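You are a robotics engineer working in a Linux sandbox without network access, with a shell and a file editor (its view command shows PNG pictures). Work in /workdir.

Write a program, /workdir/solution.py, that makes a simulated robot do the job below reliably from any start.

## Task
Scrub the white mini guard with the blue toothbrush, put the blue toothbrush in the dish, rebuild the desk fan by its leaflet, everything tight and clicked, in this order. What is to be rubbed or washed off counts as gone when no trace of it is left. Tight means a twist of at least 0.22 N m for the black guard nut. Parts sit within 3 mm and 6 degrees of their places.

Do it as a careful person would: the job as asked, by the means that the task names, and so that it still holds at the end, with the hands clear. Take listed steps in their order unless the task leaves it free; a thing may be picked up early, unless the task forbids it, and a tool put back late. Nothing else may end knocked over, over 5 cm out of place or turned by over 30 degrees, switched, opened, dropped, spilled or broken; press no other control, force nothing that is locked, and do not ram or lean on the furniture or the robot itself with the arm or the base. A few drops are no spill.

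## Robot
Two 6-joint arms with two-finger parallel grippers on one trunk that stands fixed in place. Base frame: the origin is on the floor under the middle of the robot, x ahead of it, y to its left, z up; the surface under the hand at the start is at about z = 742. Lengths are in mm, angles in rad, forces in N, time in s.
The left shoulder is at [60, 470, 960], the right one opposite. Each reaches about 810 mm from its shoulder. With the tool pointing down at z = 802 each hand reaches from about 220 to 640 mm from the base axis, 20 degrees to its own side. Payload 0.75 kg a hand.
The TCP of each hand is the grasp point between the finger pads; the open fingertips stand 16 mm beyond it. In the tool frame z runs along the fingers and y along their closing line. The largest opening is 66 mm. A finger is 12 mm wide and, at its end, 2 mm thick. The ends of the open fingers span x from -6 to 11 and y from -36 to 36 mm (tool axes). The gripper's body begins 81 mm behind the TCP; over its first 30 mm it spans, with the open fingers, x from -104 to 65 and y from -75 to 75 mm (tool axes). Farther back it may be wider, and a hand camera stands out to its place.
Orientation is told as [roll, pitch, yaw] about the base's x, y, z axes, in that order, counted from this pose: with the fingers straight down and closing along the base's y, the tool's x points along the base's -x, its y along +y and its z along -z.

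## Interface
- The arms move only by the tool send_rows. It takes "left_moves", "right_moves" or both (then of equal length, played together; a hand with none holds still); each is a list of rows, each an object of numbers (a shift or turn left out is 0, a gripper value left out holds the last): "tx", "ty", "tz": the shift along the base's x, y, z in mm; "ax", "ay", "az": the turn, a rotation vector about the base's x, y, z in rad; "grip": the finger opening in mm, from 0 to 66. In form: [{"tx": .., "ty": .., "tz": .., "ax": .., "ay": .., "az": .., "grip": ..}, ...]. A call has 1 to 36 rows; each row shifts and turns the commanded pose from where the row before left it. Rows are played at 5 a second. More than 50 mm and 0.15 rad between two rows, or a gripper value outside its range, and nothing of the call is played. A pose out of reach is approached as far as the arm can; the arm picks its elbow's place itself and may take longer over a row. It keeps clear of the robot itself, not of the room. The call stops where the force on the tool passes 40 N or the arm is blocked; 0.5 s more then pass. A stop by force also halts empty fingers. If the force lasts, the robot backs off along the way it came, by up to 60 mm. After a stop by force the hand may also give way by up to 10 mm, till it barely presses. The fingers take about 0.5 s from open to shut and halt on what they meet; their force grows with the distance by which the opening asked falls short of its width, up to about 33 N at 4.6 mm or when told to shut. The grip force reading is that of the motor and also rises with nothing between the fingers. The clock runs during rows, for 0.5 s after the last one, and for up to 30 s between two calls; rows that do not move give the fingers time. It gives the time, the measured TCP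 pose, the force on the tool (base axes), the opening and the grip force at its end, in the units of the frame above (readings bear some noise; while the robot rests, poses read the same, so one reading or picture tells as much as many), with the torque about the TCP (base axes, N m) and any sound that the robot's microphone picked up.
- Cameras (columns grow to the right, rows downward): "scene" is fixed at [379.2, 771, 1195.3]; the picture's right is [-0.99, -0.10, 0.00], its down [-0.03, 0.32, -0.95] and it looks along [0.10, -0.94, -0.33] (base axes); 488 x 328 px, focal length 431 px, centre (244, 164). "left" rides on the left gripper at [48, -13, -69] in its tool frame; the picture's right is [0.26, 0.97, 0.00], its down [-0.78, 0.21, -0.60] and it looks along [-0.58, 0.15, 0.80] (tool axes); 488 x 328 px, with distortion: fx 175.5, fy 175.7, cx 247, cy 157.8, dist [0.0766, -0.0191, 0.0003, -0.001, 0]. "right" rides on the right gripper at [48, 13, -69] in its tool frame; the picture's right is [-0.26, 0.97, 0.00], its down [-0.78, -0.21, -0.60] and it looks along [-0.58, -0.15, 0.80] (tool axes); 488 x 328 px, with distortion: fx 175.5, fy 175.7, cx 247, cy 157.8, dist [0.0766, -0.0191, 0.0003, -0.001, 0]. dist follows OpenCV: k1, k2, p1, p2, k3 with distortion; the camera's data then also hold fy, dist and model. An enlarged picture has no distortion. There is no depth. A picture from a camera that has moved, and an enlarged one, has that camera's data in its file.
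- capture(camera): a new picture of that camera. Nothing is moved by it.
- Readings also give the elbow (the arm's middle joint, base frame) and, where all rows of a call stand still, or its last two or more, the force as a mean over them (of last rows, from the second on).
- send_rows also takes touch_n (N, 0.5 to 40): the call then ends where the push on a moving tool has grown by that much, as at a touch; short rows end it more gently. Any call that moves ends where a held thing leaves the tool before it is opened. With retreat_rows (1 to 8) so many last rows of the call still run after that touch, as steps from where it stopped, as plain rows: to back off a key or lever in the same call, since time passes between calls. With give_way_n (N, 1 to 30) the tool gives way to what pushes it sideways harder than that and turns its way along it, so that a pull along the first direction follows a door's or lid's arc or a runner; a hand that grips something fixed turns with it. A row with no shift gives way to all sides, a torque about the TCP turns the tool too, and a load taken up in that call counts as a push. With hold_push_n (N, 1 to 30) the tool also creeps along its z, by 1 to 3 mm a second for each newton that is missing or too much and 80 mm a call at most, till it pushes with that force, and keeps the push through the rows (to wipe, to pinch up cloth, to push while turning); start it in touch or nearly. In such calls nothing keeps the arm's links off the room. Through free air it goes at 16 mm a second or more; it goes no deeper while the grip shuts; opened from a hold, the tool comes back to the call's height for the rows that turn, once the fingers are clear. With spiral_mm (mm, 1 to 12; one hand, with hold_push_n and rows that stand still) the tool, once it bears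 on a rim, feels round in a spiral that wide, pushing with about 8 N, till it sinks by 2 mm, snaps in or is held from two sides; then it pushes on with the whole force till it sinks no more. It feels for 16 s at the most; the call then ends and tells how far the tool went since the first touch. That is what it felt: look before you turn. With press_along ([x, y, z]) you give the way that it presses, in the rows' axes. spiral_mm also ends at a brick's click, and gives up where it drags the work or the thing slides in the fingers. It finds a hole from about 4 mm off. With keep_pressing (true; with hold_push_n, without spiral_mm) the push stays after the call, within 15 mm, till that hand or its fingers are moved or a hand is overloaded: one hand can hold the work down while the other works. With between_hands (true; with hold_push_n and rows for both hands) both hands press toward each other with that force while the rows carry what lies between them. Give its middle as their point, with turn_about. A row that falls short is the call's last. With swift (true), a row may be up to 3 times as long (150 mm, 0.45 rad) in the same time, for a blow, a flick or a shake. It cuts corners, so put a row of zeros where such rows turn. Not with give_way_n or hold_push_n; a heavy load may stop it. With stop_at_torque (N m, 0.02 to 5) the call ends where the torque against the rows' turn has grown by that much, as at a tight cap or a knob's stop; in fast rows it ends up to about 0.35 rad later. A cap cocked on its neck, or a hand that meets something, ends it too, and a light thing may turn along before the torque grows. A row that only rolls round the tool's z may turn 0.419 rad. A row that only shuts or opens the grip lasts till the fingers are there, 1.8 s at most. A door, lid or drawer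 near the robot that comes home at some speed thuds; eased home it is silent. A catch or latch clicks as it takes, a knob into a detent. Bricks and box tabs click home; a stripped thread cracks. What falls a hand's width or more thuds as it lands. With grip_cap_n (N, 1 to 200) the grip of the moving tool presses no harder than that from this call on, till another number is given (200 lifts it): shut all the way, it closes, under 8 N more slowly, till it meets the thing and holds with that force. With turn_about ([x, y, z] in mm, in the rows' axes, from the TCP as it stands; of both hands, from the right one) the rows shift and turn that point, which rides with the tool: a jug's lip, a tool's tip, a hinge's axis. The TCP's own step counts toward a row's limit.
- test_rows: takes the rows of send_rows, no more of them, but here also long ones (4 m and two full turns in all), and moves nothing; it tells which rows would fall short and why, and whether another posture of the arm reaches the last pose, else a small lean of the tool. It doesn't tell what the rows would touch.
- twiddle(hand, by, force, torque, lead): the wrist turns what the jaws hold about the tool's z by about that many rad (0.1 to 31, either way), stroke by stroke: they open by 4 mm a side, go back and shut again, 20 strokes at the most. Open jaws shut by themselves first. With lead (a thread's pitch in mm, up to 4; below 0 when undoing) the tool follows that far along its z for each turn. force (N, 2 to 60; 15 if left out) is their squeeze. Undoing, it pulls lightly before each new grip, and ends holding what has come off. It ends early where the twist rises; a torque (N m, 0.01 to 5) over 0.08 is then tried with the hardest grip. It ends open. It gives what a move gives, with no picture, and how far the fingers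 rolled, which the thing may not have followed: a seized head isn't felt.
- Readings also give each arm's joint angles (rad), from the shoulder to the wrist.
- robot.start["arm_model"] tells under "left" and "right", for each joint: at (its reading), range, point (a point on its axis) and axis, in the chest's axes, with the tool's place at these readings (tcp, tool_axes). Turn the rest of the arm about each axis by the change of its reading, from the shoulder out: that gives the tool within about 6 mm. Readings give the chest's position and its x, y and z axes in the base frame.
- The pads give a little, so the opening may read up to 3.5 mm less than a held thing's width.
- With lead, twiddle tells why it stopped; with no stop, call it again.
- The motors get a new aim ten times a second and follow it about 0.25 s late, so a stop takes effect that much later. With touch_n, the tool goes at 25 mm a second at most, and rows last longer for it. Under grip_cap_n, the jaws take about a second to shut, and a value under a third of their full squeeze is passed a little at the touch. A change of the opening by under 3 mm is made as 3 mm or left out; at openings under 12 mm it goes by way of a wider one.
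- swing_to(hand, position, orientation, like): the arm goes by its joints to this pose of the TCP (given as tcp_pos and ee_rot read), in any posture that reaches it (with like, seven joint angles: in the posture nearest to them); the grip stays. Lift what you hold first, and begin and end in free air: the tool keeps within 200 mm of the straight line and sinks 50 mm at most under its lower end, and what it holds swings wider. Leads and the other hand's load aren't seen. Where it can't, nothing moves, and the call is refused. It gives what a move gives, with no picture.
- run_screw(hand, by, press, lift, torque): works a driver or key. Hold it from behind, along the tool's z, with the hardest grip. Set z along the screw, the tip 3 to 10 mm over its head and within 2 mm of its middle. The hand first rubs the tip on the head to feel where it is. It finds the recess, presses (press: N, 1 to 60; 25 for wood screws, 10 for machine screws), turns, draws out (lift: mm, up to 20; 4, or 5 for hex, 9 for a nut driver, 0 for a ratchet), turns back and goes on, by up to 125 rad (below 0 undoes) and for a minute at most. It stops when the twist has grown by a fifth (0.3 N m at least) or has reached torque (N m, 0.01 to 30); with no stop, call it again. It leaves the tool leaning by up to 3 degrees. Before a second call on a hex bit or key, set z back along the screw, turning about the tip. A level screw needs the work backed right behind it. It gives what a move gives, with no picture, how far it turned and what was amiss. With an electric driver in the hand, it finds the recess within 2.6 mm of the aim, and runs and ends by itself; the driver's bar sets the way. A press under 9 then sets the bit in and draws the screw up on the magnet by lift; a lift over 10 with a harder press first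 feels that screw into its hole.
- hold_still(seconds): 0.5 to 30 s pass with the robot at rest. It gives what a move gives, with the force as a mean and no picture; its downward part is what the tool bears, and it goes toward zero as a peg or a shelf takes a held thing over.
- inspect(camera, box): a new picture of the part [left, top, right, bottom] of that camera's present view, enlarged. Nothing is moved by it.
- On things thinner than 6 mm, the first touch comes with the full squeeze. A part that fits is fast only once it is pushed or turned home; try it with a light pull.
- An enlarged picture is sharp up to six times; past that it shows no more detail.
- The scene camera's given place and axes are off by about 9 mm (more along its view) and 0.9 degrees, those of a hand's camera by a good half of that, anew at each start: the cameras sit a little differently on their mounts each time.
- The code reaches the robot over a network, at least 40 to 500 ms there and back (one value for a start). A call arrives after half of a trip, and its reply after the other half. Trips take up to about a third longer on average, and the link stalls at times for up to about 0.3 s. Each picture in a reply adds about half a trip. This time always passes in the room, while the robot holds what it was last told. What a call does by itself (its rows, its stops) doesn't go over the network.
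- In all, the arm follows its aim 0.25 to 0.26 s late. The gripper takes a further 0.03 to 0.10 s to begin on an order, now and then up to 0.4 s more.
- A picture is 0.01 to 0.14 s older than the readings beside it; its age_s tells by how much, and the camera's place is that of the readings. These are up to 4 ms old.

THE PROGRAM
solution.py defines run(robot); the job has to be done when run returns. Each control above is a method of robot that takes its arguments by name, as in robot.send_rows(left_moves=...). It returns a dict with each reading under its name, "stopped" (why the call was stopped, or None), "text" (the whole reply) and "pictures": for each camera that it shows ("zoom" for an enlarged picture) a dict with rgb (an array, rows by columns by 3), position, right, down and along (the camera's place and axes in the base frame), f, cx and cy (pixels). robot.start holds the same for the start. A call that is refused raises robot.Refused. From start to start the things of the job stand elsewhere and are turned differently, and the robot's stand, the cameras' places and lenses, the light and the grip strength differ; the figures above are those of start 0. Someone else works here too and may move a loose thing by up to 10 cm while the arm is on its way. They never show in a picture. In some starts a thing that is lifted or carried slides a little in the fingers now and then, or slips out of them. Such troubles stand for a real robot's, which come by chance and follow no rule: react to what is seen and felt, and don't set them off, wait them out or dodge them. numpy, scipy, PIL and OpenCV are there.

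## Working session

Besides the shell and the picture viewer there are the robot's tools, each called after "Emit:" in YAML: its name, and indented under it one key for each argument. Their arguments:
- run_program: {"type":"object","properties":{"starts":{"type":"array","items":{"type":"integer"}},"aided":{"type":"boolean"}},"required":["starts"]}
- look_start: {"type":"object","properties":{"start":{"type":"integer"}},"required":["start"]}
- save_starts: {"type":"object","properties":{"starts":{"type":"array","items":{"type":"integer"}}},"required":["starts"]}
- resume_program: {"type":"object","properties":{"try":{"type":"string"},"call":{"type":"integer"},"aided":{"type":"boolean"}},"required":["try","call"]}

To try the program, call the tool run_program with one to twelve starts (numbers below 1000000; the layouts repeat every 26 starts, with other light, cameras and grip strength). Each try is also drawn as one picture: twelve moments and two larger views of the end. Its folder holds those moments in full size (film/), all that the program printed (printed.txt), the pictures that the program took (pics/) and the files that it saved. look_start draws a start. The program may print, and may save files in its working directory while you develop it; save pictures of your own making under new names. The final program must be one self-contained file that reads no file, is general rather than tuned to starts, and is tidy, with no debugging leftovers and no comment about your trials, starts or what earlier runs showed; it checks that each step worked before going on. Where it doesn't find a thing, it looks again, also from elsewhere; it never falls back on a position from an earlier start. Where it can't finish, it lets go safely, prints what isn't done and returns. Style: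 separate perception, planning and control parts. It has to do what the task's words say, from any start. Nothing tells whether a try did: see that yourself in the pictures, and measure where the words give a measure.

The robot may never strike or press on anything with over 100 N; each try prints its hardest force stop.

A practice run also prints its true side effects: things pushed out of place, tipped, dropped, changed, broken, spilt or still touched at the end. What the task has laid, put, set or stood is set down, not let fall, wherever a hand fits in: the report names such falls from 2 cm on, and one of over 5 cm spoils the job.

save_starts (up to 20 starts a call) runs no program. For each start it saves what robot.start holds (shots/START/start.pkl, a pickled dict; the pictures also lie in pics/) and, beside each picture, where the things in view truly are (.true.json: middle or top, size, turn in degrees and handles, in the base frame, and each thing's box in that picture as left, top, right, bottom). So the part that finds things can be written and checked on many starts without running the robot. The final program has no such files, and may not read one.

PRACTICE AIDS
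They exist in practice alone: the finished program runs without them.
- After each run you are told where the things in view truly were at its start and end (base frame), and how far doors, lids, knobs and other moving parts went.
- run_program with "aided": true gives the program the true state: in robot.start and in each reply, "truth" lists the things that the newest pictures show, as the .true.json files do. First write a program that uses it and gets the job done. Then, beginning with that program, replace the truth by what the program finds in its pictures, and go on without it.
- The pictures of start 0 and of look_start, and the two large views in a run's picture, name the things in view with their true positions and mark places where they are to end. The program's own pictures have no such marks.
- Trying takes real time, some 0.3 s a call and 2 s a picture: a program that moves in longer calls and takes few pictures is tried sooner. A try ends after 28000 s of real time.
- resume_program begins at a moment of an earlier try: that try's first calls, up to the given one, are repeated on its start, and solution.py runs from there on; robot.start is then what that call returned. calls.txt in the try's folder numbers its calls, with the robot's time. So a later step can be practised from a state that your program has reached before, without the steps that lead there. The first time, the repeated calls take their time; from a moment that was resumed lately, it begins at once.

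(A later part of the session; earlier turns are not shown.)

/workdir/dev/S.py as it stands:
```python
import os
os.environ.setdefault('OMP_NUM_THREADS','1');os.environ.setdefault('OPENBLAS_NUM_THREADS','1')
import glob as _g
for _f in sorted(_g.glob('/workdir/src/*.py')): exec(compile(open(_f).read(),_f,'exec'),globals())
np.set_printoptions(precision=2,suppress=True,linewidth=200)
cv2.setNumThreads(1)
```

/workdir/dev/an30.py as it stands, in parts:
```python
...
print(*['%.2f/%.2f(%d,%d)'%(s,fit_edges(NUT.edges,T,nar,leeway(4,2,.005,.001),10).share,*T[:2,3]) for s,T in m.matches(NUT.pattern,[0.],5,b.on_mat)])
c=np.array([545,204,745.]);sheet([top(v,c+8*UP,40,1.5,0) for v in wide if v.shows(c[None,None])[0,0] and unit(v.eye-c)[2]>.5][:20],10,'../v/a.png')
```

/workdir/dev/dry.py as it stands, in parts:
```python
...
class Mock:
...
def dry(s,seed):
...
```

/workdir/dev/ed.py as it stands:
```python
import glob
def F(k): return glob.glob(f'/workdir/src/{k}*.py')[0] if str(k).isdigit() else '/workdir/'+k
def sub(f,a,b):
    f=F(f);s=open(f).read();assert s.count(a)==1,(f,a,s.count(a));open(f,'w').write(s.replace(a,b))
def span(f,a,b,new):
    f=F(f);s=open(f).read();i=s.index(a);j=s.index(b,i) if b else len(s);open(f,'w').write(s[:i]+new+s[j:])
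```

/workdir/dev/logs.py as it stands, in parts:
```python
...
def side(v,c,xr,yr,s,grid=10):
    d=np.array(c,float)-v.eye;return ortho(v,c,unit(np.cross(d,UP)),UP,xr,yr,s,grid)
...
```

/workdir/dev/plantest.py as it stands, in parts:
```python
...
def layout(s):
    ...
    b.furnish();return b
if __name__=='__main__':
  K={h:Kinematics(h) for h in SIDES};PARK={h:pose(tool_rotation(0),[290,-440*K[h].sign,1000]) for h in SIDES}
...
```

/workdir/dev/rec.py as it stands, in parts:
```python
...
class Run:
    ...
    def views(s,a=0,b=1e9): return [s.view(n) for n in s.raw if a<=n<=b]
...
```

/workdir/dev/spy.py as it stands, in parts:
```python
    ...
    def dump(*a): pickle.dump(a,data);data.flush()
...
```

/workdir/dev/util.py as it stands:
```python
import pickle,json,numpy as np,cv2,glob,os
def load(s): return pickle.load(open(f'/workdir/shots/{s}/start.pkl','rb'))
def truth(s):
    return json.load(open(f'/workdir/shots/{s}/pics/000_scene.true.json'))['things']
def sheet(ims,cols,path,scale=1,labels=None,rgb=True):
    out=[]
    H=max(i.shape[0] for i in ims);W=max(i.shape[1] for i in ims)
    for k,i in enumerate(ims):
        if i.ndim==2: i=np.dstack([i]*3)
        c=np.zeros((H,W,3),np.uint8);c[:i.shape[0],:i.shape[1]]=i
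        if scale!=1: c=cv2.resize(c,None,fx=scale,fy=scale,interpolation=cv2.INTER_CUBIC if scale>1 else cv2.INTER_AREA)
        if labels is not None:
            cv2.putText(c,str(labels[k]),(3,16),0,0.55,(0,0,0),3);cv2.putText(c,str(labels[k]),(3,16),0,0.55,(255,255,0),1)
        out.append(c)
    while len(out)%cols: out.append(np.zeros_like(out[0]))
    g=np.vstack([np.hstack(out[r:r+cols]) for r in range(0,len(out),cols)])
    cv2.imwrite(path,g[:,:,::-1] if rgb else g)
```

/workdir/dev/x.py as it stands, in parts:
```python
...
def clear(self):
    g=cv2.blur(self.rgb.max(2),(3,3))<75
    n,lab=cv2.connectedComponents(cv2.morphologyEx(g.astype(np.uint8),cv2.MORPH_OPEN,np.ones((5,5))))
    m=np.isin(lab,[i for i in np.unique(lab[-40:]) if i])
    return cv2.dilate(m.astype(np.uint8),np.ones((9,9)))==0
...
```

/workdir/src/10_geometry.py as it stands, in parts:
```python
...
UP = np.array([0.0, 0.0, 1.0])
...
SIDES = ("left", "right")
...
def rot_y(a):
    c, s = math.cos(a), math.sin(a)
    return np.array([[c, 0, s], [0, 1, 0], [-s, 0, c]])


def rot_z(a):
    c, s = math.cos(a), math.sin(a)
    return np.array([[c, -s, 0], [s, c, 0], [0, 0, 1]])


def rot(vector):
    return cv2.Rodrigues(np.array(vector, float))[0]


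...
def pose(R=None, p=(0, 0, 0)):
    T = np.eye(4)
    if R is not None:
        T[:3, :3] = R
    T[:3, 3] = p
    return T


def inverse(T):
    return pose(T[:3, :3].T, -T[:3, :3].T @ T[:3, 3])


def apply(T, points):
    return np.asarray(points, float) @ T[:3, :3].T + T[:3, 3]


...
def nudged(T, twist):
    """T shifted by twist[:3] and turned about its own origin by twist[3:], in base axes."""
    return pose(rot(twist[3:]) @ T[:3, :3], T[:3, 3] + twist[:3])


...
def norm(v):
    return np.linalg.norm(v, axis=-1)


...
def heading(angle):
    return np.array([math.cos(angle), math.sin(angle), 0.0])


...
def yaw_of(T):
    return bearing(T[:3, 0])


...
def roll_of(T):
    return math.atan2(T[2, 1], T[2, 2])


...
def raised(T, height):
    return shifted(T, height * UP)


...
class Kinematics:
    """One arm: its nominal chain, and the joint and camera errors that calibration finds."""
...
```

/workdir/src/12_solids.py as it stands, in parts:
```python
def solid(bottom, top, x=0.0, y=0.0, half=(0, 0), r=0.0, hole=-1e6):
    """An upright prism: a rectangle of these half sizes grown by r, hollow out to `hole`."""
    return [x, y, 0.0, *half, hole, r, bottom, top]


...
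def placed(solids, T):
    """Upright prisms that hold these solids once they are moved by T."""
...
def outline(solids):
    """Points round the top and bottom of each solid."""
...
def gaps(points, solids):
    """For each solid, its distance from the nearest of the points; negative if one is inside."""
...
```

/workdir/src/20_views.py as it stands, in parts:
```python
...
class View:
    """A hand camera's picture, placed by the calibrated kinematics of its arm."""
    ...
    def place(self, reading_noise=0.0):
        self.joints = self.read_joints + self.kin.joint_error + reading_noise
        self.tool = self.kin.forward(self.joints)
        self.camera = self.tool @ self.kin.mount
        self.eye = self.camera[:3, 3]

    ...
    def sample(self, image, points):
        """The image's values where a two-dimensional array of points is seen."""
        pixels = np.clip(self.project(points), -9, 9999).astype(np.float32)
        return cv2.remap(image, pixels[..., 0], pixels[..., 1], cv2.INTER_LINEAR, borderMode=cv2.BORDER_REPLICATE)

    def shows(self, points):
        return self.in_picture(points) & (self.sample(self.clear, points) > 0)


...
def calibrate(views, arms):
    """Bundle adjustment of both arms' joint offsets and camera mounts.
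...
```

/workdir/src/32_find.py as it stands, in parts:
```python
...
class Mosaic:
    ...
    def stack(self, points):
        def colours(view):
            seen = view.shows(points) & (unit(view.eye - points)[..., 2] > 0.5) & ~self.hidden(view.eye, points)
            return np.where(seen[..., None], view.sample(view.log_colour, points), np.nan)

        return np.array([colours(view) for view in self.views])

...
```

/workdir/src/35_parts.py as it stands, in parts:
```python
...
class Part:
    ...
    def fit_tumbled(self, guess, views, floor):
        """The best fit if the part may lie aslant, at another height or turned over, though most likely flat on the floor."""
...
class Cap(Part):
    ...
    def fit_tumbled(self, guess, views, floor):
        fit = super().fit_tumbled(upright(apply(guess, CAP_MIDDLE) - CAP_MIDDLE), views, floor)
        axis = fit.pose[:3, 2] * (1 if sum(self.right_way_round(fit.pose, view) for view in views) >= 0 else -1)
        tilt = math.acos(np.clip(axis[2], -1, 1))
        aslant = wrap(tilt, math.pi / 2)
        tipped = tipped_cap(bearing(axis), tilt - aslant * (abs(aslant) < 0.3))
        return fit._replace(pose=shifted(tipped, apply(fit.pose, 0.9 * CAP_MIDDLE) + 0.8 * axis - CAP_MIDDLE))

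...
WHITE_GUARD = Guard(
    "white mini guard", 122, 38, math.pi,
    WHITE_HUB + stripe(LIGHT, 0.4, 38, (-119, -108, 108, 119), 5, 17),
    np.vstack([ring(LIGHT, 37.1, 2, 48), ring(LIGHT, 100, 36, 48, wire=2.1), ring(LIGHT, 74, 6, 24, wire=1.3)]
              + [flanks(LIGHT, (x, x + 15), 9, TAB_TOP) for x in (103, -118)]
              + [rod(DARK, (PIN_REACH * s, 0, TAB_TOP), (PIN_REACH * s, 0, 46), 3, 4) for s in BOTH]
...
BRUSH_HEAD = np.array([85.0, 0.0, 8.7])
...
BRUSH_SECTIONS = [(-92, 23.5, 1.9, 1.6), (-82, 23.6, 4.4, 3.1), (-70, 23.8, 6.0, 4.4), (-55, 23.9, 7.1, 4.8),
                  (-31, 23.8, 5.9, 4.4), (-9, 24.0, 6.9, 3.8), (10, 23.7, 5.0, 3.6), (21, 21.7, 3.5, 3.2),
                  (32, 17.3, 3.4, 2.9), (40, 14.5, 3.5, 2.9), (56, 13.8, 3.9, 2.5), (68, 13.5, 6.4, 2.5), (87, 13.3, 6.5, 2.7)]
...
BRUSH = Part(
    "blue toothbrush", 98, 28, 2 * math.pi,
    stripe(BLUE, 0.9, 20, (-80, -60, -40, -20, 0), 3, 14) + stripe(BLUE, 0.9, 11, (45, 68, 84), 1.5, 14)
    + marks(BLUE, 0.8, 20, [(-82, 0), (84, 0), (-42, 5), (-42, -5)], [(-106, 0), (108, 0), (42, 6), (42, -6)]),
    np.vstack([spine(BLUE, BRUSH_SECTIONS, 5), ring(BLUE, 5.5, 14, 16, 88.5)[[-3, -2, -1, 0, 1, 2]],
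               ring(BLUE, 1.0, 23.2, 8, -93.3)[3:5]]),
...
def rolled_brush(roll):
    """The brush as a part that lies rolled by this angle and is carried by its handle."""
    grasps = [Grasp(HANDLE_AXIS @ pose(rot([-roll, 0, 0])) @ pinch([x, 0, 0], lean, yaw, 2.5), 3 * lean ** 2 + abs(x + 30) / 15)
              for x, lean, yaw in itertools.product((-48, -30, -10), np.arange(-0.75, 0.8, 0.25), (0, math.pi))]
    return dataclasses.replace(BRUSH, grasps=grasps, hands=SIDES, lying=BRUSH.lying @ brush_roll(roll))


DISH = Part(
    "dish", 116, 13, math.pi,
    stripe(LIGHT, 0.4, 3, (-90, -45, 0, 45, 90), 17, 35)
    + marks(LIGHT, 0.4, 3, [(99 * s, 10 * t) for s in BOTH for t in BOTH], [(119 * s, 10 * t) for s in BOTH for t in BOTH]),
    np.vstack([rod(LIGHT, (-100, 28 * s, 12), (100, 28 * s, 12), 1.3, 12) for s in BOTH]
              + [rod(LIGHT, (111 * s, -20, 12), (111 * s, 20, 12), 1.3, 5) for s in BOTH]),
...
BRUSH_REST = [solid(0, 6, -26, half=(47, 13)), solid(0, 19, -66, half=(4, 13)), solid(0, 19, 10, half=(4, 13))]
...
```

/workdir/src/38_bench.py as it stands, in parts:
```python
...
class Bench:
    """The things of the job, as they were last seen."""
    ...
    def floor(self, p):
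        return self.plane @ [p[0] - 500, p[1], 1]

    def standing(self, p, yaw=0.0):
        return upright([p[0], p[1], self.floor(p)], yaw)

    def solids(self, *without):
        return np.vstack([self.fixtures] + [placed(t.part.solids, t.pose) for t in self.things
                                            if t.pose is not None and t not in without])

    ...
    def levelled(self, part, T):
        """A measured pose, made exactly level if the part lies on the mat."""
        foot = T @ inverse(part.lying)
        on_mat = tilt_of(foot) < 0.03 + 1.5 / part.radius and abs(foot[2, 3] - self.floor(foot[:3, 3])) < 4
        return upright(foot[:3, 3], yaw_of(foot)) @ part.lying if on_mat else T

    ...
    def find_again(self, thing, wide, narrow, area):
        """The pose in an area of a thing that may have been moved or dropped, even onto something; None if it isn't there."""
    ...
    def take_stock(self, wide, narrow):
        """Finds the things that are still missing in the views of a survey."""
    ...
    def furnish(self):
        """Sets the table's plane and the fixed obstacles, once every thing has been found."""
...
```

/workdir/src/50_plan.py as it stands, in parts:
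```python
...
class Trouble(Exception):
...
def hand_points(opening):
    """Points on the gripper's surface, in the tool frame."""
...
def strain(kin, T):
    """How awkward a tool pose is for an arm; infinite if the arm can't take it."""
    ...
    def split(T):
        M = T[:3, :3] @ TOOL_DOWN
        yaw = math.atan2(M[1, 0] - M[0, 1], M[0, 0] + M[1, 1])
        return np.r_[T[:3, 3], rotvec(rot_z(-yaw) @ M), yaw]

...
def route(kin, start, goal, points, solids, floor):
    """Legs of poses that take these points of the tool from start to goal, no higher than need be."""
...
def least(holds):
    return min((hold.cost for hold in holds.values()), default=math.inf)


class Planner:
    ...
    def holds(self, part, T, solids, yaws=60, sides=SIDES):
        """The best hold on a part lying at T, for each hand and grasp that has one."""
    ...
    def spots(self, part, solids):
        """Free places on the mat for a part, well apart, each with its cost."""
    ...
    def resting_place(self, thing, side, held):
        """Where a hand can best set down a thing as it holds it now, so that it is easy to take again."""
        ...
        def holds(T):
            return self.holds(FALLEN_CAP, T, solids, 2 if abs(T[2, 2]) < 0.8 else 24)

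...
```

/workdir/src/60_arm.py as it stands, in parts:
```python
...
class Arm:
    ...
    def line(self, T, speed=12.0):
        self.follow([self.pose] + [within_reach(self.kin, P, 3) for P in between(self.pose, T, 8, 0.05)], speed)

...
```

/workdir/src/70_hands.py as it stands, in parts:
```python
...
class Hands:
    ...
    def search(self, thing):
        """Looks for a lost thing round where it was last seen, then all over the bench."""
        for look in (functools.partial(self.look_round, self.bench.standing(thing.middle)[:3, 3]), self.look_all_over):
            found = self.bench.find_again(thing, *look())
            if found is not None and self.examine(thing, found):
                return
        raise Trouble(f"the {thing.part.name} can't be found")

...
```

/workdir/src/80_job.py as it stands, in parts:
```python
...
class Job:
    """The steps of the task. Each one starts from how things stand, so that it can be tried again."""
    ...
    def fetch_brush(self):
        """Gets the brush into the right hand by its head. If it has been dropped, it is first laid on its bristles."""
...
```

```bash
cd /workdir && for f in runs/05[678]*/trace.txt runs/062*/trace.txt runs/067*/trace.txt; do python3 - $f <<'EOF'
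import sys,re
f=sys.argv[1];o=[]
for l in open(f):
    if 'clear the small' in l: break
    if ' grasp [' in l: m=re.search(r'\[(.*?)\] (\S+)',l);v=m[1].split();o.append('g(%.0f,%.0f,%s)'%(float(v[0]),float(v[2]),m[2][:5].replace('0.','.')))
    elif '   rub' in l: o.append('r')
    elif 'pick blue' in l: m=re.search(r'\[(.*?)\]',l);o.append('PICK[%.0f,%.0f,%.0f]'%tuple(map(float,m[1].split())))
    elif '!!' in l: o.append('!!'+l.split(':',1)[1][5:16].strip())
print(f.split('/')[1][:3],f.split('start')[1].split('/')[0],' '.join(o).replace('r r','rr').replace('r r','rr'))
EOF
done
```

```text
056 104 PICK[481,-334,745] g(-0,-1,-.00) rrrrr g(-0,-2,.10) rr g(-1,-2,.17) r g(-1,-2,.23) r
056 105 PICK[479,-241,742] g(-1,-1,.02) rrrr g(-2,-2,.27) r g(-2,-2,.34) PICK[622,-260,732] g(-1,1,.08) rrr g(-3,-0,.29) PICK[622,-260,732] g(-1,-3,.09) r
056 106 PICK[478,-233,743] g(0,-5,.03) PICK[643,-259,733] g(0,-5,.03) PICK[643,-259,733] g(1,-5,.03) PICK[643,-259,733] g(-2,-2,.04) rrrr g(-4,-4,.34) PICK[627,-259,733] g(-2,-4,.03) PICK[627,-259,733] g(1,-3,.02) rr g(-2,-5,.18) PICK[627,-259,733] g(0,-4,.03) PICK[627,-259,733] g(-1,-3,.04) rr g(-1,-4,.14) PICK[627,-259,733] g(1,-4,.03) PICK[627,-259,733] g(-2,-3,.03) r
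056 107 PICK[514,-199,744] g(0,-2,-.06) rrr g(-0,-2,.03) rr g(-0,-2,.09) !!white mini g(-0,-3,.10) rrr g(-1,-3,.22) r
056 108 PICK[524,-205,746] g(-0,2,-.12) rrrr g(-0,1,-.09) r g(-1,1,.00) rrr g(-1,0,.14) r
056 109 PICK[491,-345,744] g(2,4,.01) rrrr g(1,2,.41) PICK[665,-361,734] g(1,-4,.06) rr g(3,-6,.07) PICK[313,7,735] g(1,0,.02) rr g(1,0,.08) r
056 111 PICK[527,-295,746] g(1,-3,.00) rrrrr g(1,-4,.19) PICK[588,-356,734] g(-1,-3,.02) rr g(-2,-4,.15) r g(-3,-4,.23) rr !!blue toothb PICK[394,-214,740]
056 121 PICK[540,-194,744] PICK[410,-211,733] g(-0,1,.02) rrr g(-0,-0,.31) PICK[410,-179,733] g(1,-2,.02) rr g(1,-2,.10) rrr g(0,-3,.13) r
057 110 PICK[482,-236,744] !!right hand PICK[484,-236,743] g(1,-1,.06) rrrrr g(1,-1,.23) !!white mini g(1,-1,.24) r g(1,-1,.31) PICK[632,-261,733] g(-0,0,.03) rr g(-1,-1,.19) rr
057 113 PICK[484,-246,742] g(-0,-2,.05) rrrrr g(1,-3,.17) r g(0,-4,.19) rr g(0,-4,.26) rr PICK[353,74,755] PICK[485,-244,741] g(1,-0,-.00) rr
057 114 PICK[494,-350,739] g(3,4,.00) rrrrr g(1,3,.20) rr g(2,1,.29) PICK[664,-363,728] g(1,2,.02) rr g(1,1,.14) r
057 115 PICK[429,-298,745] g(1,-0,.01) rrrrr g(-1,-3,.11) r g(2,-3,.13) rr PICK[610,-311,734] g(1,0,.01) rrrr
057 116 PICK[468,-206,744] g(-1,-1,.08) rrrr g(-2,-2,.22) rr g(-0,-5,.37) PICK[550,-259,734] g(-1,-0,.04) rrr g(-2,-1,.27) !!white mini g(-2,-0,.28) r
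057 117 PICK[440,-292,745] g(-0,-5,.02) rrrr g(-1,-6,.22) !!white mini g(-1,-6,.23) rr g(-1,-6,.33) PICK[617,-311,735] g(0,-3,.02) rr g(-0,-3,.03) r
057 118 !!white mini PICK[478,-305,746] g(2,2,.02) rrrrr g(1,0,.23) rr g(1,-0,.30) PICK[553,-358,735] g(-2,-0,.03) rr
057 137 !!white mini PICK[526,-295,745] g(0,-2,.00) rrrrr g(-1,-4,.15) rr g(-4,-6,.39) PICK[588,-356,734] g(-1,-4,.01) rr
058 119 PICK[418,-284,741] g(-1,-0,.03) rrrrr g(-1,-0,.17) rr g(-1,0,.20) rr
058 120 PICK[427,-287,741] g(2,2,.02) rrrrr g(2,1,.14) !!white mini g(2,1,.14) r g(2,1,.15) PICK[626,-310,730] g(1,-1,.02) r g(1,-2,.03) g(1,-1,.02) r g(1,-2,.04) r
058 122 PICK[474,-291,744] g(0,-2,.02) rrrrr g(-0,-3,.17) rr g(-2,-5,.30) PICK[538,-362,734] g(-0,-3,.03) rr
058 123 PICK[483,-233,744] g(-0,0,.02) rrrr g(-0,-1,.11) !!white mini g(-0,-1,.12) r g(-0,-1,.11) rr g(-0,-1,.18) rr
058 126 PICK[432,-342,740] g(1,0,.02) rrrr g(1,-0,.15) r g(1,0,.17) r g(0,-0,.20) g(-0,-1,.22) PICK[617,-358,728] g(0,-1,.03) r g(0,-1,.05) g(1,1,.07) r g(0,-1,.09) PICK[617,-358,728] g(1,1,.02) r
058 127 PICK[467,-243,742] g(1,1,.00) rrrr g(0,-0,.14) rr g(0,-1,.22) rr g(-1,-1,.28) r
058 128 PICK[501,-247,743] g(-2,-3,.02) rrrrr g(-4,-4,.18) PICK[375,-264,733] g(1,-1,.00) r g(1,-2,.04) PICK[375,-264,733] g(-0,-1,.01) PICK[375,-264,733] g(-0,-0,.01) PICK[375,-264,733] g(2,-2,-.01) !!toothbrush PICK[375,-264,733] g(2,-1,-.00) g(2,-1,-.00) rr g(1,-2,.16) r
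058 129 PICK[489,-234,744] g(0,-0,.01) rrrr g(-1,0,.12) r g(-0,0,.20) rrr g(-0,-1,.41) PICK[638,-260,733] g(-0,1,.02) r
058 136 PICK[482,-235,745] g(1,-1,.01) !!white mini g(1,-2,.01) rrrrr g(1,-2,.09) rr g(1,-2,.11) r g(0,-3,.15) PICK[632,-261,734] g(2,-4,.00) r
062 156 PICK[481,-334,746] g(2,2,.00) rrrrr g(2,2,.17) rrr g(2,1,.22) r
062 157 PICK[480,-241,742] g(2,-2,.02) rrr g(1,-3,.06) rr g(1,-5,.17) rr g(1,-6,.33) PICK[623,-260,732] g(0,-5,.03) rr
062 159 PICK[514,-199,744] g(-0,1,-.05) rrr g(-0,1,.08) rrr g(-0,0,.14) rr g(-0,-0,.16) r !!blue toothb PICK[337,-69,741]
062 160 !!white mini PICK[526,-205,745] g(1,-0,-.12) rrr g(3,-0,.02) rr g(-0,-1,.09) rrr g(-1,-1,.33) PICK[453,-166,735] g(1,-0,.01) r
062 161 PICK[490,-345,743] g(-0,-1,.02) rrrr g(-2,-2,.31) PICK[664,-362,734] g(0,1,.01) rr g(-0,0,.25) r g(-2,-0,.27) rr
062 164 !!white mini PICK[421,-257,741] g(-2,-2,.02) rrrr g(-2,-2,.14) r g(-3,-2,.17) rr g(-3,-3,.27) rr
062 173 PICK[541,-195,743] !!right hand PICK[430,-232,749] PICK[547,-191,742] PICK[378,-212,732] g(3,-0,.01) rr g(-1,-2,.25) rrr g(1,-5,.37) PICK[474,-148,732] g(-1,-1,.03) rr g(-1,-2,.19) rr !!blue toothb PICK[344,-70,739]
062 176 PICK[420,-283,742] g(0,2,.01) rrrrr g(0,1,.11) !!white mini g(-0,2,.12) rrr g(0,2,.14) r
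062 177 PICK[473,-197,742] g(-1,3,.02) rrrrr g(-0,3,.18) PICK[535,-259,731] g(0,2,.02) r g(0,2,.05) g(0,1,.06) rr g(-0,1,.15) !!white mini g(-1,1,.16) r
067 184 PICK[476,-232,743] g(-1,-2,.03) rrrr g(-4,-3,.27) rr g(-5,-4,.41) PICK[626,-258,732] g(-1,-5,.03) rrr g(-2,-5,.08) r
067 185 PICK[515,-197,744] g(1,1,-.12) rrr g(-0,-1,.16) rrr g(-1,-2,.27) rr g(-1,-4,.39) PICK[471,-162,734] !!blue toothb PICK[476,-176,749] PICK[521,-196,744] g(1,1,-.08) r
067 191 PICK[483,-246,742] g(1,1,.02) rrrrr g(0,-0,.16) r g(-0,-1,.17) PICK[616,-261,730] g(0,-1,.01) r g(-0,-2,.05) r g(-1,-2,.07) g(-1,-2,.07) g(-1,-2,.07) r
```

```bash
cd /workdir && grep -n 'blue toothbrush is not' runs/067_start185/trace.txt; grep -B14 -A22 'blue toothbrush is not' runs/067_start185/trace.txt | grep -v 'fit blue best_match\|dust' | cut -c1-150; python3 - <<'EOF'
import json,numpy as np
for n in (412,419,442):
    j=json.load(open(f'/workdir/runs/066_start184/pics/{n}_zoom.json'));p=np.array(j['position']);a=np.array(j.get('along',j.get('forward')));print(n,p.round(),(p+a*(755-p[2])/a[2]).round())
EOF
```

```text
80:315 606 !! Trying to scrub the white guard: the blue toothbrush is not where it was.
256 480 turn_in_place
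258 485   held white 0.99 at [367.4 157.3 753.9] d -0.3 0.1 2.6 /1 18 -5
268 518    rub [ 2.8 -3.6 -1.4] [3.4, 6.2, 1.2] tilt 0.38 [-1.1 -1.9  0.4]
277 547    rub [ 0.8 -1.2 -0.9] [2.3, 5.9, 1.1] tilt 0.30 [-1.6 -1.9 -0.4]
282 558   relax release [462.1 159.1 771.7] [0.1, -0.1, 3.3] 0.03
294 571   held blue 0.69 at [ 357.7 -225.   936.5] d -5.2 1.5 -6.9 /-61 105 52
294 571    grasp [-1.3  0.1 -4.3] 0.39 spots [291.]
296 577 set_down
300 583   held blue 0.75 at [ 357.2 -225.1  936. ] d -0.6 -0.0 -0.7 /-6 8 3
308 598   relax release [ 387.4 -161.   765.4] [0.5, 0.8, 2.9] -0.05
311 602 pick blue toothbrush right cost 2 lean 0.08 [ 471.3 -161.9  733.5] -> [326.5 -70.3 737.2]
315 606   fit blue pick 0.30/0.3 at [ 474.1 -154.4  733.5] d 2.8 7.5 0.0 /-0 -0 -92
315 606 !! Trying to scrub the white guard: the blue toothbrush is not where it was.
315 606 recover
318 610 pick white mini guard left cost 0 lean 0.43 [364.5 156.2 741.8] -> [370.  160.  743.2]
324 619   fit white pick 0.95/0.7 at [364.3 156.7 741.9] d -0.2 0.4 0.2 /-2 -3 2
327 623   fit white take 0.88/0.7 at [364.4 156.5 741.9] d 0.1 -0.2 -0.1 /-1 -1 -1
329 626   settle 1 -0.0 -0.1 -0.4 /-6 2 -3
330 627   took 2.4
331 628 set_down
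336 633   held white 0.86 at [368.9 157.2 758. ] d 0.4 -2.9 -6.7 /-22 48 -23
342 641   relax release [305.4  86.8 777.2] [-0.4, 0.8, 0.7] 0.02
350 649 search
379 709    examined blue toothbrush 0.80 [ 475.8 -176.   748.6] yaw 3.01 roll 1.51 tilt 1.51
379 709 pick blue toothbrush right cost 25 lean 0.07 [ 475.8 -176.   748.6] -> [ 514.7 -183.6  756.6]
383 724   fit blue pick 0.81/0.6 at [ 477.5 -175.4  748.6] d 1.7 0.7 0.0 /-0 0 -11
385 726   fit blue take 0.82/0.6 at [ 478.2 -175.2  748.6] d 0.7 0.2 0.0 /-0 0 -4
387 729   settle 1 0.2 0.7 0.5 /2 -3 -6
388 730   took 9.1
389 731 set_down
396 742   held blue 0.89 at [ 301.4 -297.5  974.8] d -0.4 -0.1 -0.5 /2 -1 -1
403 760   relax release [ 503.7 -193.6  784.7] [-1.1, -0.6, 2.7] -0.07
406 765 search
412 [ 218.   68. 1161.] [ 4892. -7346.   755.]
419 [ 220.   63. 1149.] [ 6283. -9494.   755.]
442 [ 613. -251.  904.] [ 506. -219.  755.]
```

```bash
cd /workdir; cat src/12_solids.py; grep -n 'def pinch' -B8 -A12 src/10_geometry.py; grep -n '^PAD\|LOW\b\|HIGH\b' src/10_geometry.py; cd dev; cat > an71.py <<'EOF'
from plantest import *
fresh=min(BRUSH.grasps,key=lambda g:g.cost).tool
for s in (2,3,0,8,7,21):
    b=layout(s);P=Planner(b,{h:Kinematics(h) for h in SIDES});b.brush.came_from=b.brush.pose;o=[]
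    for piv,dx,dz in ((.3,0,0),(.4,0,0),(.5,0,0),(.6,0,0),(.3,-2,-4),(.4,-4,-5),(.3,-2,-6),(.5,-4,-6),(.1,0,-7)):
        H=pose(p=BRUSH_HEAD);g=pose(p=[dx,0,dz])@H@pose(rot_y(piv))@inverse(H)@fresh
        T=P.resting_place(b.brush,'right',g);o.append('%.2f:%s'%(math.asin(-g[0,2]),'REST' if T is b.brush.came_from else '%.0f,%.0f'%(T[0,3],T[1,3])))
    print(s,*o)
EOF
python3 an71.py
```

```text
def solid(bottom, top, x=0.0, y=0.0, half=(0, 0), r=0.0, hole=-1e6):
    """An upright prism: a rectangle of these half sizes grown by r, hollow out to `hole`."""
    return [x, y, 0.0, *half, hole, r, bottom, top]


def block(xs, ys, top):
    return solid(-50, top, sum(xs) / 2, sum(ys) / 2, ((xs[1] - xs[0]) / 2, (ys[1] - ys[0]) / 2))


def placed(solids, T):
    """Upright prisms that hold these solids once they are moved by T."""
    out = np.array(solids, float)
    half_height, slant = (out[:, 8] - out[:, 7]) / 2, norm(T[2, :2])
    middle = apply(T, np.column_stack([out[:, :2], out[:, 7] + half_height]))
    rise = abs(T[2, 2]) * half_height + out[:, 3:5] @ np.abs(T[2, :2]) + slant * out[:, 6]
    out[:, :2], out[:, 2], out[:, 7], out[:, 8] = middle[:, :2], yaw_of(T), middle[:, 2] - rise, middle[:, 2] + rise
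    return out


def outline(solids):
    """Points round the top and bottom of each solid."""
    points = []
    for x, y, _, half_x, half_y, _, r, bottom, top in solids:
        out = spokes(4 * math.ceil(0.8 + r / 16))
        points += [np.sign(out) * [half_x, half_y, 0] + r * out + [x, y, z] for z in (bottom, top)]
    return np.vstack(points)


def gaps(points, solids):
    """For each solid, its distance from the nearest of the points; negative if one is inside."""
    x, y, yaw, half_x, half_y, hole, r, bottom, top = solids.T
    dx, dy, z = points[:, :1] - x, points[:, 1:2] - y, points[:, 2:]

    def corner(a, b):
        return np.where((a > 0) & (b > 0), np.sqrt(a * a + b * b), np.maximum(a, b))

    core = corner(np.abs(dx * np.cos(yaw) + dy * np.sin(yaw)) - half_x, np.abs(dy * np.cos(yaw) - dx * np.sin(yaw)) - half_y)
    return corner(np.maximum(core - r, hole - core), np.maximum(bottom - z, z - top)).min(0)


103-    return pose(rot_z(yaw), p)
104-
105-
106-def tool_rotation(yaw, lean=0.0):
107-    """Fingers closing level and across `yaw`, their tips leaning that way by `lean`."""
108-    return rot_z(yaw) @ rot_y(-lean) @ TOOL_DOWN
109-
110-
111:def pinch(point, lean, yaw=0.0, depth=0.0):
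112-    """The tool pose whose fingertips reach `depth` beyond the point."""
113-    return pose(tool_rotation(yaw, lean), point) @ pose(p=[-2.5, 0, depth - 16])
114-
115-
116-def fingertip(point, lean, yaw=0.0):
117-    """The tool pose that has the lowest part of its fingertips at the point."""
118-    return pinch(point, lean, yaw) @ pose(p=[-np.clip(15 * lean, -4.5, 4.5), 0, 0])
119-
120-
121-PAD = pose(p=[2.5, 0, 10])
122-
123-
121:PAD = pose(p=[2.5, 0, 10])
144:    LOW = np.array([-3.0, -1.76, 0.1, -2.9, 0.2, -3.03])
145:    HIGH = np.array([3.0, 1.22, 3.0, 2.9, 2.1, 3.03])
2 0.33:630,-245 0.43:630,-245 0.53:630,-245 0.63:630,-245 0.33:630,-245 0.43:630,-245 0.33:630,-245 0.53:REST 0.13:630,-245
3 0.33:470,-147 0.43:470,-147 0.53:374,-211 0.63:374,-211 0.33:470,-147 0.43:470,-147 0.33:470,-147 0.53:REST 0.13:342,-211
0 0.33:662,-361 0.43:662,-361 0.53:662,-361 0.63:406,-57 0.33:662,-361 0.43:662,-361 0.33:662,-361 0.53:REST 0.13:662,-361
8 0.33:612,-311 0.43:612,-311 0.53:612,-311 0.63:404,-23 0.33:612,-311 0.43:612,-311 0.33:612,-311 0.53:REST 0.13:484,-311
7 0.33:584,-361 0.43:584,-361 0.53:664,-361 0.63:664,-361 0.33:584,-361 0.43:584,-361 0.33:584,-361 0.53:REST 0.13:584,-361
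21 0.33:534,-261 0.43:534,-261 0.53:614,-261 0.63:614,-261 0.33:534,-261 0.43:534,-261 0.33:534,-261 0.53:REST 0.13:534,-261
```

```bash
cd /workdir/dev && cat > mcgen.py <<'EOF'
"""records (bench poses, held thing, its pose) along dry runs -> /tmp/mc_N.pkl"""
import dry as Dr,pickle,sys
from dry import *
send0=Mock.send_rows;REC=[]
def send(s,**k):
    T0=dict(s.T);r=send0(s,**k);b=s.job.bench
    f=sys._getframe();names=[]
    while f: names.append(f.f_code.co_name);f=f.f_back
    for h,a in s.job.hands.arms.items():
        if a.load is not None and 'travel' in names:
            T=T0[h]
            for row in k.get(h+'_moves',[]):
                T=nudged(T,np.array([row.get(x,0) for x in('tx','ty','tz','ax','ay','az')],float))
                REC.append((b.things.index(a.load),T@inverse(a.grasp),[t.pose for t in b.things]))
    return r
Mock.send_rows=send
for s in map(int,sys.argv[1:]):
    REC.clear();dry(s,0);pickle.dump(REC,open(f'/workdir/v/mc_{s}.pkl','wb'))
EOF
(python3 mcgen.py $(seq 0 12) >/tmp/a 2>&1 & python3 mcgen.py $(seq 13 25) > /tmp/b 2>&1; wait); tail -2 /tmp/a /tmp/b | cut -c1-150; ls ../v/mc_* | wc -l
```

```text
26tail: option used in invalid context -- 2
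```

View /workdir/runs/066_start184/pics/466_right.png

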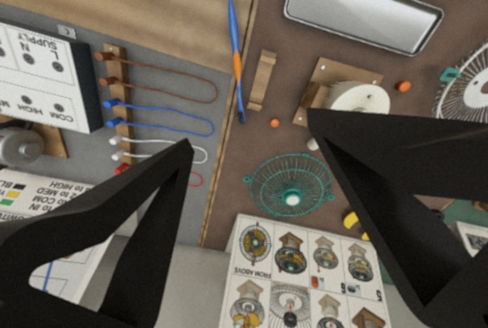

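```bash
cd /workdir/dev && grep -n 'def top' -A8 logs.py | head -30; cat > an72.py <<'EOF'
from rec import *
R=Run('067_start185');V=[v for v in R.views(0,76) if v.lens.focal[0]<200]
xs,ys=np.arange(900,100,-1.3),np.arange(600,-600,-1.3)
P=np.stack([*np.meshgrid(xs,ys,indexing='ij'),np.full((len(xs),len(ys)),742.)],-1)
A=[]
for v in V:
    im=v.sample(v.rgb,P).astype(np.float32);im[~v.shows(P)]=np.nan;A.append(im)
M=np.nan_to_num(np.nanmedian(A,0)).astype(np.uint8)
for x in range(200,900,100): cv2.putText(M,str(x),(0,int((900-x)/1.3)),0,.4,(255,255,0));cv2.line(M,(0,int((900-x)/1.3)),(25,int((900-x)/1.3)),(255,255,0))
for y in range(-500,600,100): cv2.putText(M,'|'+str(y),(int((600-y)/1.3),605),0,.4,(255,255,0))
cv2.imwrite('../v/a.png',M[...,::-1])
EOF
python3 an72.py 2>&1 | tail -3
```

```text
36:def top(v,c,r,s,grid=10,yaw=0): return ortho(v,c,heading(yaw),heading(yaw+math.pi/2),(-r,r),(-r,r),s,grid)
37-def draw(v,edges,T,s=1):
38-    p=Profiles(edges,T,[v],3);im=cv2.resize(v.rgb,None,fx=s,fy=s)
39-    if len(p.rows):
40-        o,st=p.peaks(.4+p.pixel)
41-        for q,ok in zip((v.project(p.points)+.5)*s-.5,(abs(o)<.5+.7*p.pixel)&(st>.08)): cv2.circle(im,tuple(int(round(c*8)) for c in q),9,(0,0,255) if ok else (255,0,0),-1,cv2.LINE_AA,3)
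42-    return im
43-def groups(gs,T,V):
44-    out=[]
```

View /workdir/v/a.png

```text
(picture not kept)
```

```bash
cd /workdir/dev && cat > mc.py <<'EOF'
"""brush drop Monte-Carlo (planner only): mc.py N seed"""
import S as M,pickle,sys,collections
from plantest import *
M.say=lambda *a:0
K={h:Kinematics(h) for h in SIDES}
def support(b):
    real=[solid(0,3,r=37),solid(0,4,r=62),solid(0,6,r=75),solid(0,10,r=85,hole=78),solid(0,17,r=93,hole=86),solid(0,38,r=102,hole=98)]+WHITE_GUARD.solids[5:]
    return np.vstack([placed(real,b.white.pose),placed(BRUSH_REST,b.brush_rest)]+[placed(t.part.solids,t.pose) for t in b.things if t not in(b.white,b.brush)])
def settle(b,xy,yaw,roll):
    so=support(b);xs=np.arange(-92,93,4.);c=np.interp(xs,*np.array(BRUSH_SECTIONS).T[[0,1]]);w=np.interp(xs,*np.array(BRUSH_SECTIONS).T[[0,2]]);h=np.interp(xs,*np.array(BRUSH_SECTIONS).T[[0,3]])
    k=round(roll/(math.pi/2))%4;under=[np.where(xs>66,3,c-h)-20,-w,20-c-h,-w][k]
    P=np.r_[xy,0]+np.outer(xs,heading(yaw));H=[]
    for p in P:
        s2=so.copy();s2[:,7]=-1e3;s2[:,8]=1e4;m=gaps(p[None],s2)<3;H.append(max([742,*so[m,8]]))
    H=np.array(H);sl=np.linspace(-.7,.7,281);z=(H-under-np.outer(sl,xs+12)).max(1);i=z.argmin()
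    if abs(sl[i])>.5 or z[i]>742+48 or xy[0]<b.motor.pose[0,3]-175: return None
    return pose(rot_z(yaw)@rot_y(-math.atan(sl[i]))@rot([k*math.pi/2,0,0]),np.r_[xy,z[i]+12*sl[i]])@pose(p=[0,0,-20])
class H:
    def __init__(s,b): s.b=b;s.log=[]
    def put_back(s,t): pass
    def holder(s,t): return None
    def search(s,t): t.lost=False
    def pick(s,t,leg):
        k=K[leg.side];g=leg.grasp.tool
        route(k,leg.start@g,raised(leg.end@g,22),np.vstack([hand_points(11),apply(inverse(g),outline(BRUSH.solids))]),s.b.solids(t),742)
        s.log.append('%s%s%.0f'%(leg.side[0].upper(),'h' if g[0,3]<50 else 'H',leg.cost))
    def set_down(s,a,T):
        if norm((apply(T,20*UP)-apply(s.b.brush_rest,20*UP))[:2])<18 and T[:3,0]@s.b.brush_rest[:3,0]>.99: T=s.b.brush_rest;s.log.append('rest')
        s.b.brush.pose=T
    def carry(s,t,leg): s.set_down(s.pick(t,leg),leg.end)
def case(i):
    rng=np.random.default_rng(i);s=i%26;b=layout(s);R=[r for r in pickle.load(open(f'/workdir/v/mc_{s}.pkl','rb')) if r[0]==4]
    while True:
        _,T,poses=R[rng.integers(len(R))]
        for t,p in zip(b.things,poses): t.pose=p
        h=T[2,3]-742;roll=0 if h<60 and rng.random()<.6 else rng.integers(-1,3)*math.pi/2
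        T=settle(b,T[:2,3]+rng.normal(0,5+.12*abs(h),2),yaw_of(T)+rng.normal(0,.1+.002*abs(h)),roll)
        if T is not None: b.brush.pose=T;return b
def run(i):
    b=case(i);T=b.brush.pose;job=M.Job.__new__(M.Job);job.bench=b;job.planner=M.Planner(b,K);job.hands=H(b);t=time.time();e=''
    try: job.fetch_brush()
    except M.Trouble as x: e=str(x)[:25]
    where='guard' if norm((T-b.white.pose)[:2,3])<130 else 'dish' if gaps(T[None,:3,3],placed(DISH.solids,b.dish.pose)).min()<40 else 'mat'
    return i,where,(T[:3,3]-b.motor.pose[:3,3]*[1,1,0]).round()[:2],'yaw %.1f roll %.1f p %.1f'%(yaw_of(T),roll_of(T),T[2,0]),' '.join(job.hands.log),e,'%.0fs'%(time.time()-t)
if __name__=='__main__':
    from multiprocessing import Pool
    ids=range(int(sys.argv[1])) if len(sys.argv)==2 else list(map(int,sys.argv[1:]))
    R=Pool(2).map(run,ids,1);bad=[r for r in R if r[5]]
    print(len(bad),'of',len(R),collections.Counter(r[1] for r in R),collections.Counter(r[1] for r in bad),'max',max(int(r[6][:-1]) for r in R),'s')
    for r in bad[:24]: print(*r)
    print(*[r[0] for r in bad]);pickle.dump(R,open('/tmp/mc.pkl','wb'))
EOF
timeout 550 python3 mc.py 104
```

```text
3 of 104 Counter({'guard': 53, 'dish': 29, 'mat': 22}) Counter({'dish': 2, 'guard': 1}) max 23 s
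49 dish [-65. -91.] yaw 3.0 roll 1.6 p 0.1  no hand can get at the to 7s
93 dish [-73. -27.] yaw -2.0 roll 3.1 p -0.1  no hand can get at the to 14s
97 guard [ 40. 217.] yaw -3.0 roll -1.6 p 0.0  no hand can get at the to 7s
49 93 97
```

```bash
cd /workdir/dev && cat > /tmp/e.py <<'EOF'
from ed import *
sub('dev/mc.py',"def case(i):\n","""def case(i):
    if i>=1000:
        rng=np.random.default_rng(i);d=rng.normal(0,1,5)*(i>1001)
        if i%2: b=layout(3);b.white.pose=b.standing([368,161],math.radians(210));b.brush.pose=settle(b,np.array([334,145])+3*d[:2],-.26+.05*d[2],0)
        else: b=layout(2);b.white.pose=b.standing([360,146],1.6);b.brush.pose=raised(settle(b,np.array([441,-282])+3*d[:2],.35+.05*d[2],math.pi),2)
        b.brush.pose=raised(b.brush.pose,d[3]);return b
""")
EOF
python3 - </tmp/e.py; python3 mc.py $(seq 1000 1011); python3 -c "
import pickle
for r in pickle.load(open('/tmp/mc.pkl','rb')): print(r[0],r[4],end='; ')"
```

```text
6 of 12 Counter({'mat': 6, 'guard': 6}) Counter({'guard': 6}) max 5 s
1001 guard [-113.  192.] yaw -0.3 roll 0.0 p -0.1  no hand can get at the to 3s
1003 guard [-116.  191.] yaw -0.3 roll 0.0 p -0.1  no hand can get at the to 3s
1005 guard [-115.  191.] yaw -0.3 roll 0.0 p -0.1  no hand can get at the to 3s
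1007 guard [-116.  188.] yaw -0.3 roll 0.0 p -0.1  no hand can get at the to 3s
1009 guard [-111.  195.] yaw -0.2 roll 0.0 p -0.1  no hand can get at the to 3s
1011 guard [-115.  193.] yaw -0.3 roll 0.0 p -0.1  no hand can get at the to 3s
1001 1003 1005 1007 1009 1011
1000 Rh2 rest RH3; 1001 ; 1002 Rh3 rest RH3; 1003 ; 1004 Rh2 rest RH3; 1005 ; 1006 Rh4 rest RH3; 1007 ; 1008 Rh2 rest RH3; 1009 ; 1010 Rh2 rest RH3; 1011 ; 
```

```bash
cd /workdir/dev && cat ../runs/066_start184/pics/479_zoom.json | tr -d ' \n' | cut -c1-500; echo; cat ../runs/066_start184/pics/466_right.json | tr -d ' \n' | cut -c1-500; echo; sed -n '/^class Lens/,/def sample/p' ../src/20_views.py | grep -n 'picture\|def '; ls ../runs/066_start184/pics/*.png | sed 's/.*\///' | head -12 | tr '\n' ' '
```

```text
{"position":[342.9,-232.3,955.6],"right":[0.5885,0.8023,0.1003],"down":[0.4271,-0.4138,0.804],"along":[0.6866,-0.4303,-0.5861],"f":375.7,"cx":238.5,"cy":322.6,"age_s":0.042}

{"position":[402.7,-258.1,1092.9],"right":[-0.19,0.9805,-0.0517],"down":[0.8277,0.1882,0.5286],"along":[0.528,0.0576,-0.8473],"f":175.5,"cx":247.0,"cy":157.8,"fy":175.7,"dist":[0.0766,-0.0191,0.0003,-0.001,0],"model":"radial","age_s":0.046}

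4:    def __init__(self, picture):
5:        self.focal = np.array([picture["f"], picture.get("fy", picture["f"])], float)
6:        self.centre = np.array([picture["cx"], picture["cy"]], float) - 0.5
7:        self.dist = np.array(picture["dist"], float) if picture.get("dist") is not None else None
8:        self.size = np.array(picture["rgb"].shape[1::-1])
10:    def project(self, v):
20:    def rays(self, pixels):
27:def finger_planes():
38:    """A hand camera's picture, placed by the calibrated kinematics of its arm."""
40:    def __init__(self, picture, kin, opening):
41:        self.rgb = np.ascontiguousarray(picture["rgb"], np.uint8)
42:        self.lens = Lens(picture)
45:        u, _, vt = np.linalg.svd(np.array([picture["right"], picture["down"], picture["along"]], float).T)
46:        self.read_joints = kin.joints(pose(u @ vt, picture["position"]) @ inverse(kin.nominal_mount))
49:    def place(self, reading_noise=0.0):
55:    def to_camera(self, points):
58:    def project(self, points):
61:    def directions(self, pixels):
64:    def on_level(self, pixels, z):
69:    def behind_fingers(self, points):
82:    def clear(self):
91:    def log_colour(self):
94:    def in_picture(self, points):
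99:    def sample(self, image, points):
000_left.png 000_right.png 000_scene.png 005_left.png 006_right.png 007_zoom.png 008_zoom.png 011_left.png 012_right.png 013_zoom.png 014_zoom.png 017_left.png 
```

```bash
cd /workdir/dev && cat > frec.py <<'EOF'
"""rebuilds calibration and bench of a final-build run from its pics: F=FRun('066_start184'); F.view(479,'right'); F.b"""
from rec import *
class FRun:
    def __init__(s,run):
        s.F={int(f.split('/')[-1].split('_')[0]):f for f in glob.glob(f'/workdir/runs/{run}/pics/*.png')};s.K={h:Kinematics(h) for h in SIDES}
        ns=sorted(s.F)[1:57];V=[s.view(n,SIDES[i%2]) for i,n in enumerate(ns)]
        wide,narrow=[v for i,v in enumerate(V) if i%4<2],[v for i,v in enumerate(V) if i%4>1]
        calibrate(narrow,list(s.K.values()));[v.place() for v in wide];s.b=Bench();s.b.take_stock(wide,narrow);s.b.furnish()
    def view(s,n,h,op=66):
        f=s.F[n];v=View(dict(json.load(open(f[:-3]+'json')),rgb=cv2.imread(f)[...,::-1]),s.K[h],op);v.n=n;return v
EOF
cat > an73.py <<'EOF'
from frec import *
F=FRun('066_start184');b=F.b;ns=[n for n in sorted(F.F) if 457<=n<=482];V=[F.view(n,'right') for n in ns]
T=b.find_again(b.brush,V[0:10:2],V[1:10:2],b.brush.pose[:2,3]+[[-140],[140]]);f=BRUSH.fit_tumbled(T,V[10:],b.floor(T[:3,3]));T=b.levelled(BRUSH,f.pose)
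print(f.share,T[:3,3],yaw_of(T),roll_of(T),T[2,0],b.floor(T[:3,3]),apply(T,[[-48,0,23.8],[-10,0,23.8]]),b.motor.pose[:3,3],b.brush_rest[:3,3])
b.brush.pose=T;pickle.dump(([t.pose for t in b.things],b.plane,b.fixtures,b.brush_rest,[k.joint_error for k in F.K.values()]),open('/workdir/v/c184.pkl','wb'))
P=Planner(b,F.K);part=rolled_brush(math.pi);so=b.solids(b.brush)
print(least(P.holds(part,T,so)),[(g.round(1).min(),int(g.argmin()),apply(T@x.tool,hand_points(28))[:,2].min().round(1)) for x in part.grasps[6::14] for g in [gaps(apply(T@x.tool,hand_points(28)),so)]],len(b.fixtures))
EOF
python3 an73.py
```

```text
0.777027027027027 [ 438.4 -280.7  769.7] 0.3572866802312884 -2.9918960574207127 -0.0013516663806415322 741.6076918239355 [[ 392.2 -294.2  746.2]
 [ 427.8 -280.9  746.1]] [440.8 -93.7 741.8] [ 476.5 -232.5  743.4]
inf [(np.float64(23.0), 18, np.float64(741.3)), (np.float64(7.4), 18, np.float64(741.3)), (np.float64(2.6), 18, np.float64(741.3))] 23
```

```bash
cd /workdir/dev && cat > an74.py <<'EOF'
from mc import *
for i in map(int,sys.argv[1:]):
    b=case(i);P=Planner(b,K);T=b.brush.pose;so=b.solids(b.brush);roll=round(roll_of(T)/(math.pi/2))*math.pi/2;part=rolled_brush(roll)
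    g=min(BRUSH.grasps,key=lambda g:g.cost).tool
    print(i,T[:3,3].round(),'head: %.0f strain %.0f gap %.1f'%(least(P.holds(BRUSH,T,so,sides=['right'])),min(strain(K['right'],T@x.tool) for x in BRUSH.grasps),gaps(apply(T@g,hand_points(28)),so).min()),
      'handle',*['%s %.0f/%.0f'%(h,least(P.holds(part,T,so,sides=[h])),min(strain(K[h],T@x.tool) for x in part.grasps)) for h in SIDES],
      'spots',[(*S[:2,3].round().astype(int).tolist(),round(yaw_of(S),1),''.join(h[0] for h in SIDES if P.holds(part,S,so,sides=[h]))) for S,_ in P.spots(part,so) if S[1,3]>-100][:7])
EOF
python3 an74.py 1001 49 93 97
```

```text
1001 [332. 146. 754.] head: inf strain inf gap 4.9 handle left 0/0 right inf/inf spots [(438, 317, 0.0, 'l'), (358, 317, 0.0, 'l'), (406, 333, 0.0, 'l'), (326, 333, 0.0, 'l'), (390, 301, 0.0, 'l'), (454, 349, 0.0, 'l'), (374, 349, 0.0, 'l')]
49 [ 380. -187.  755.] head: inf strain inf gap -5.5 handle left inf/inf right inf/0 spots [(453, 303, -0.1, 'l'), (325, 303, -0.1, 'l'), (405, 303, -0.1, 'l'), (501, 287, -0.1, 'l'), (357, 287, -0.1, 'l'), (485, 319, -0.1, 'l'), (629, 63, -0.1, 'l')]
93 [ 322. -173.  779.] head: inf strain inf gap -1.4 handle left inf/5 right inf/0 spots [(355, 233, -0.0, 'l'), (483, -39, -0.0, 'r'), (435, 233, -0.0, 'l'), (387, 217, -0.0, 'l'), (307, 233, -0.0, 'l'), (595, 185, -0.0, 'l'), (403, -39, -0.0, 'lr')]
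97 [485. 121. 787.] head: inf strain 8 gap -29.2 handle left 0/0 right inf/inf spots [(421, 247, 0.1, 'l'), (357, 263, 0.1, 'l'), (453, 263, 0.1, 'l'), (325, 247, 0.1, 'l'), (485, 247, 0.1, 'l'), (389, 279, 0.1, 'l'), (309, 279, 0.1, 'l')]
```

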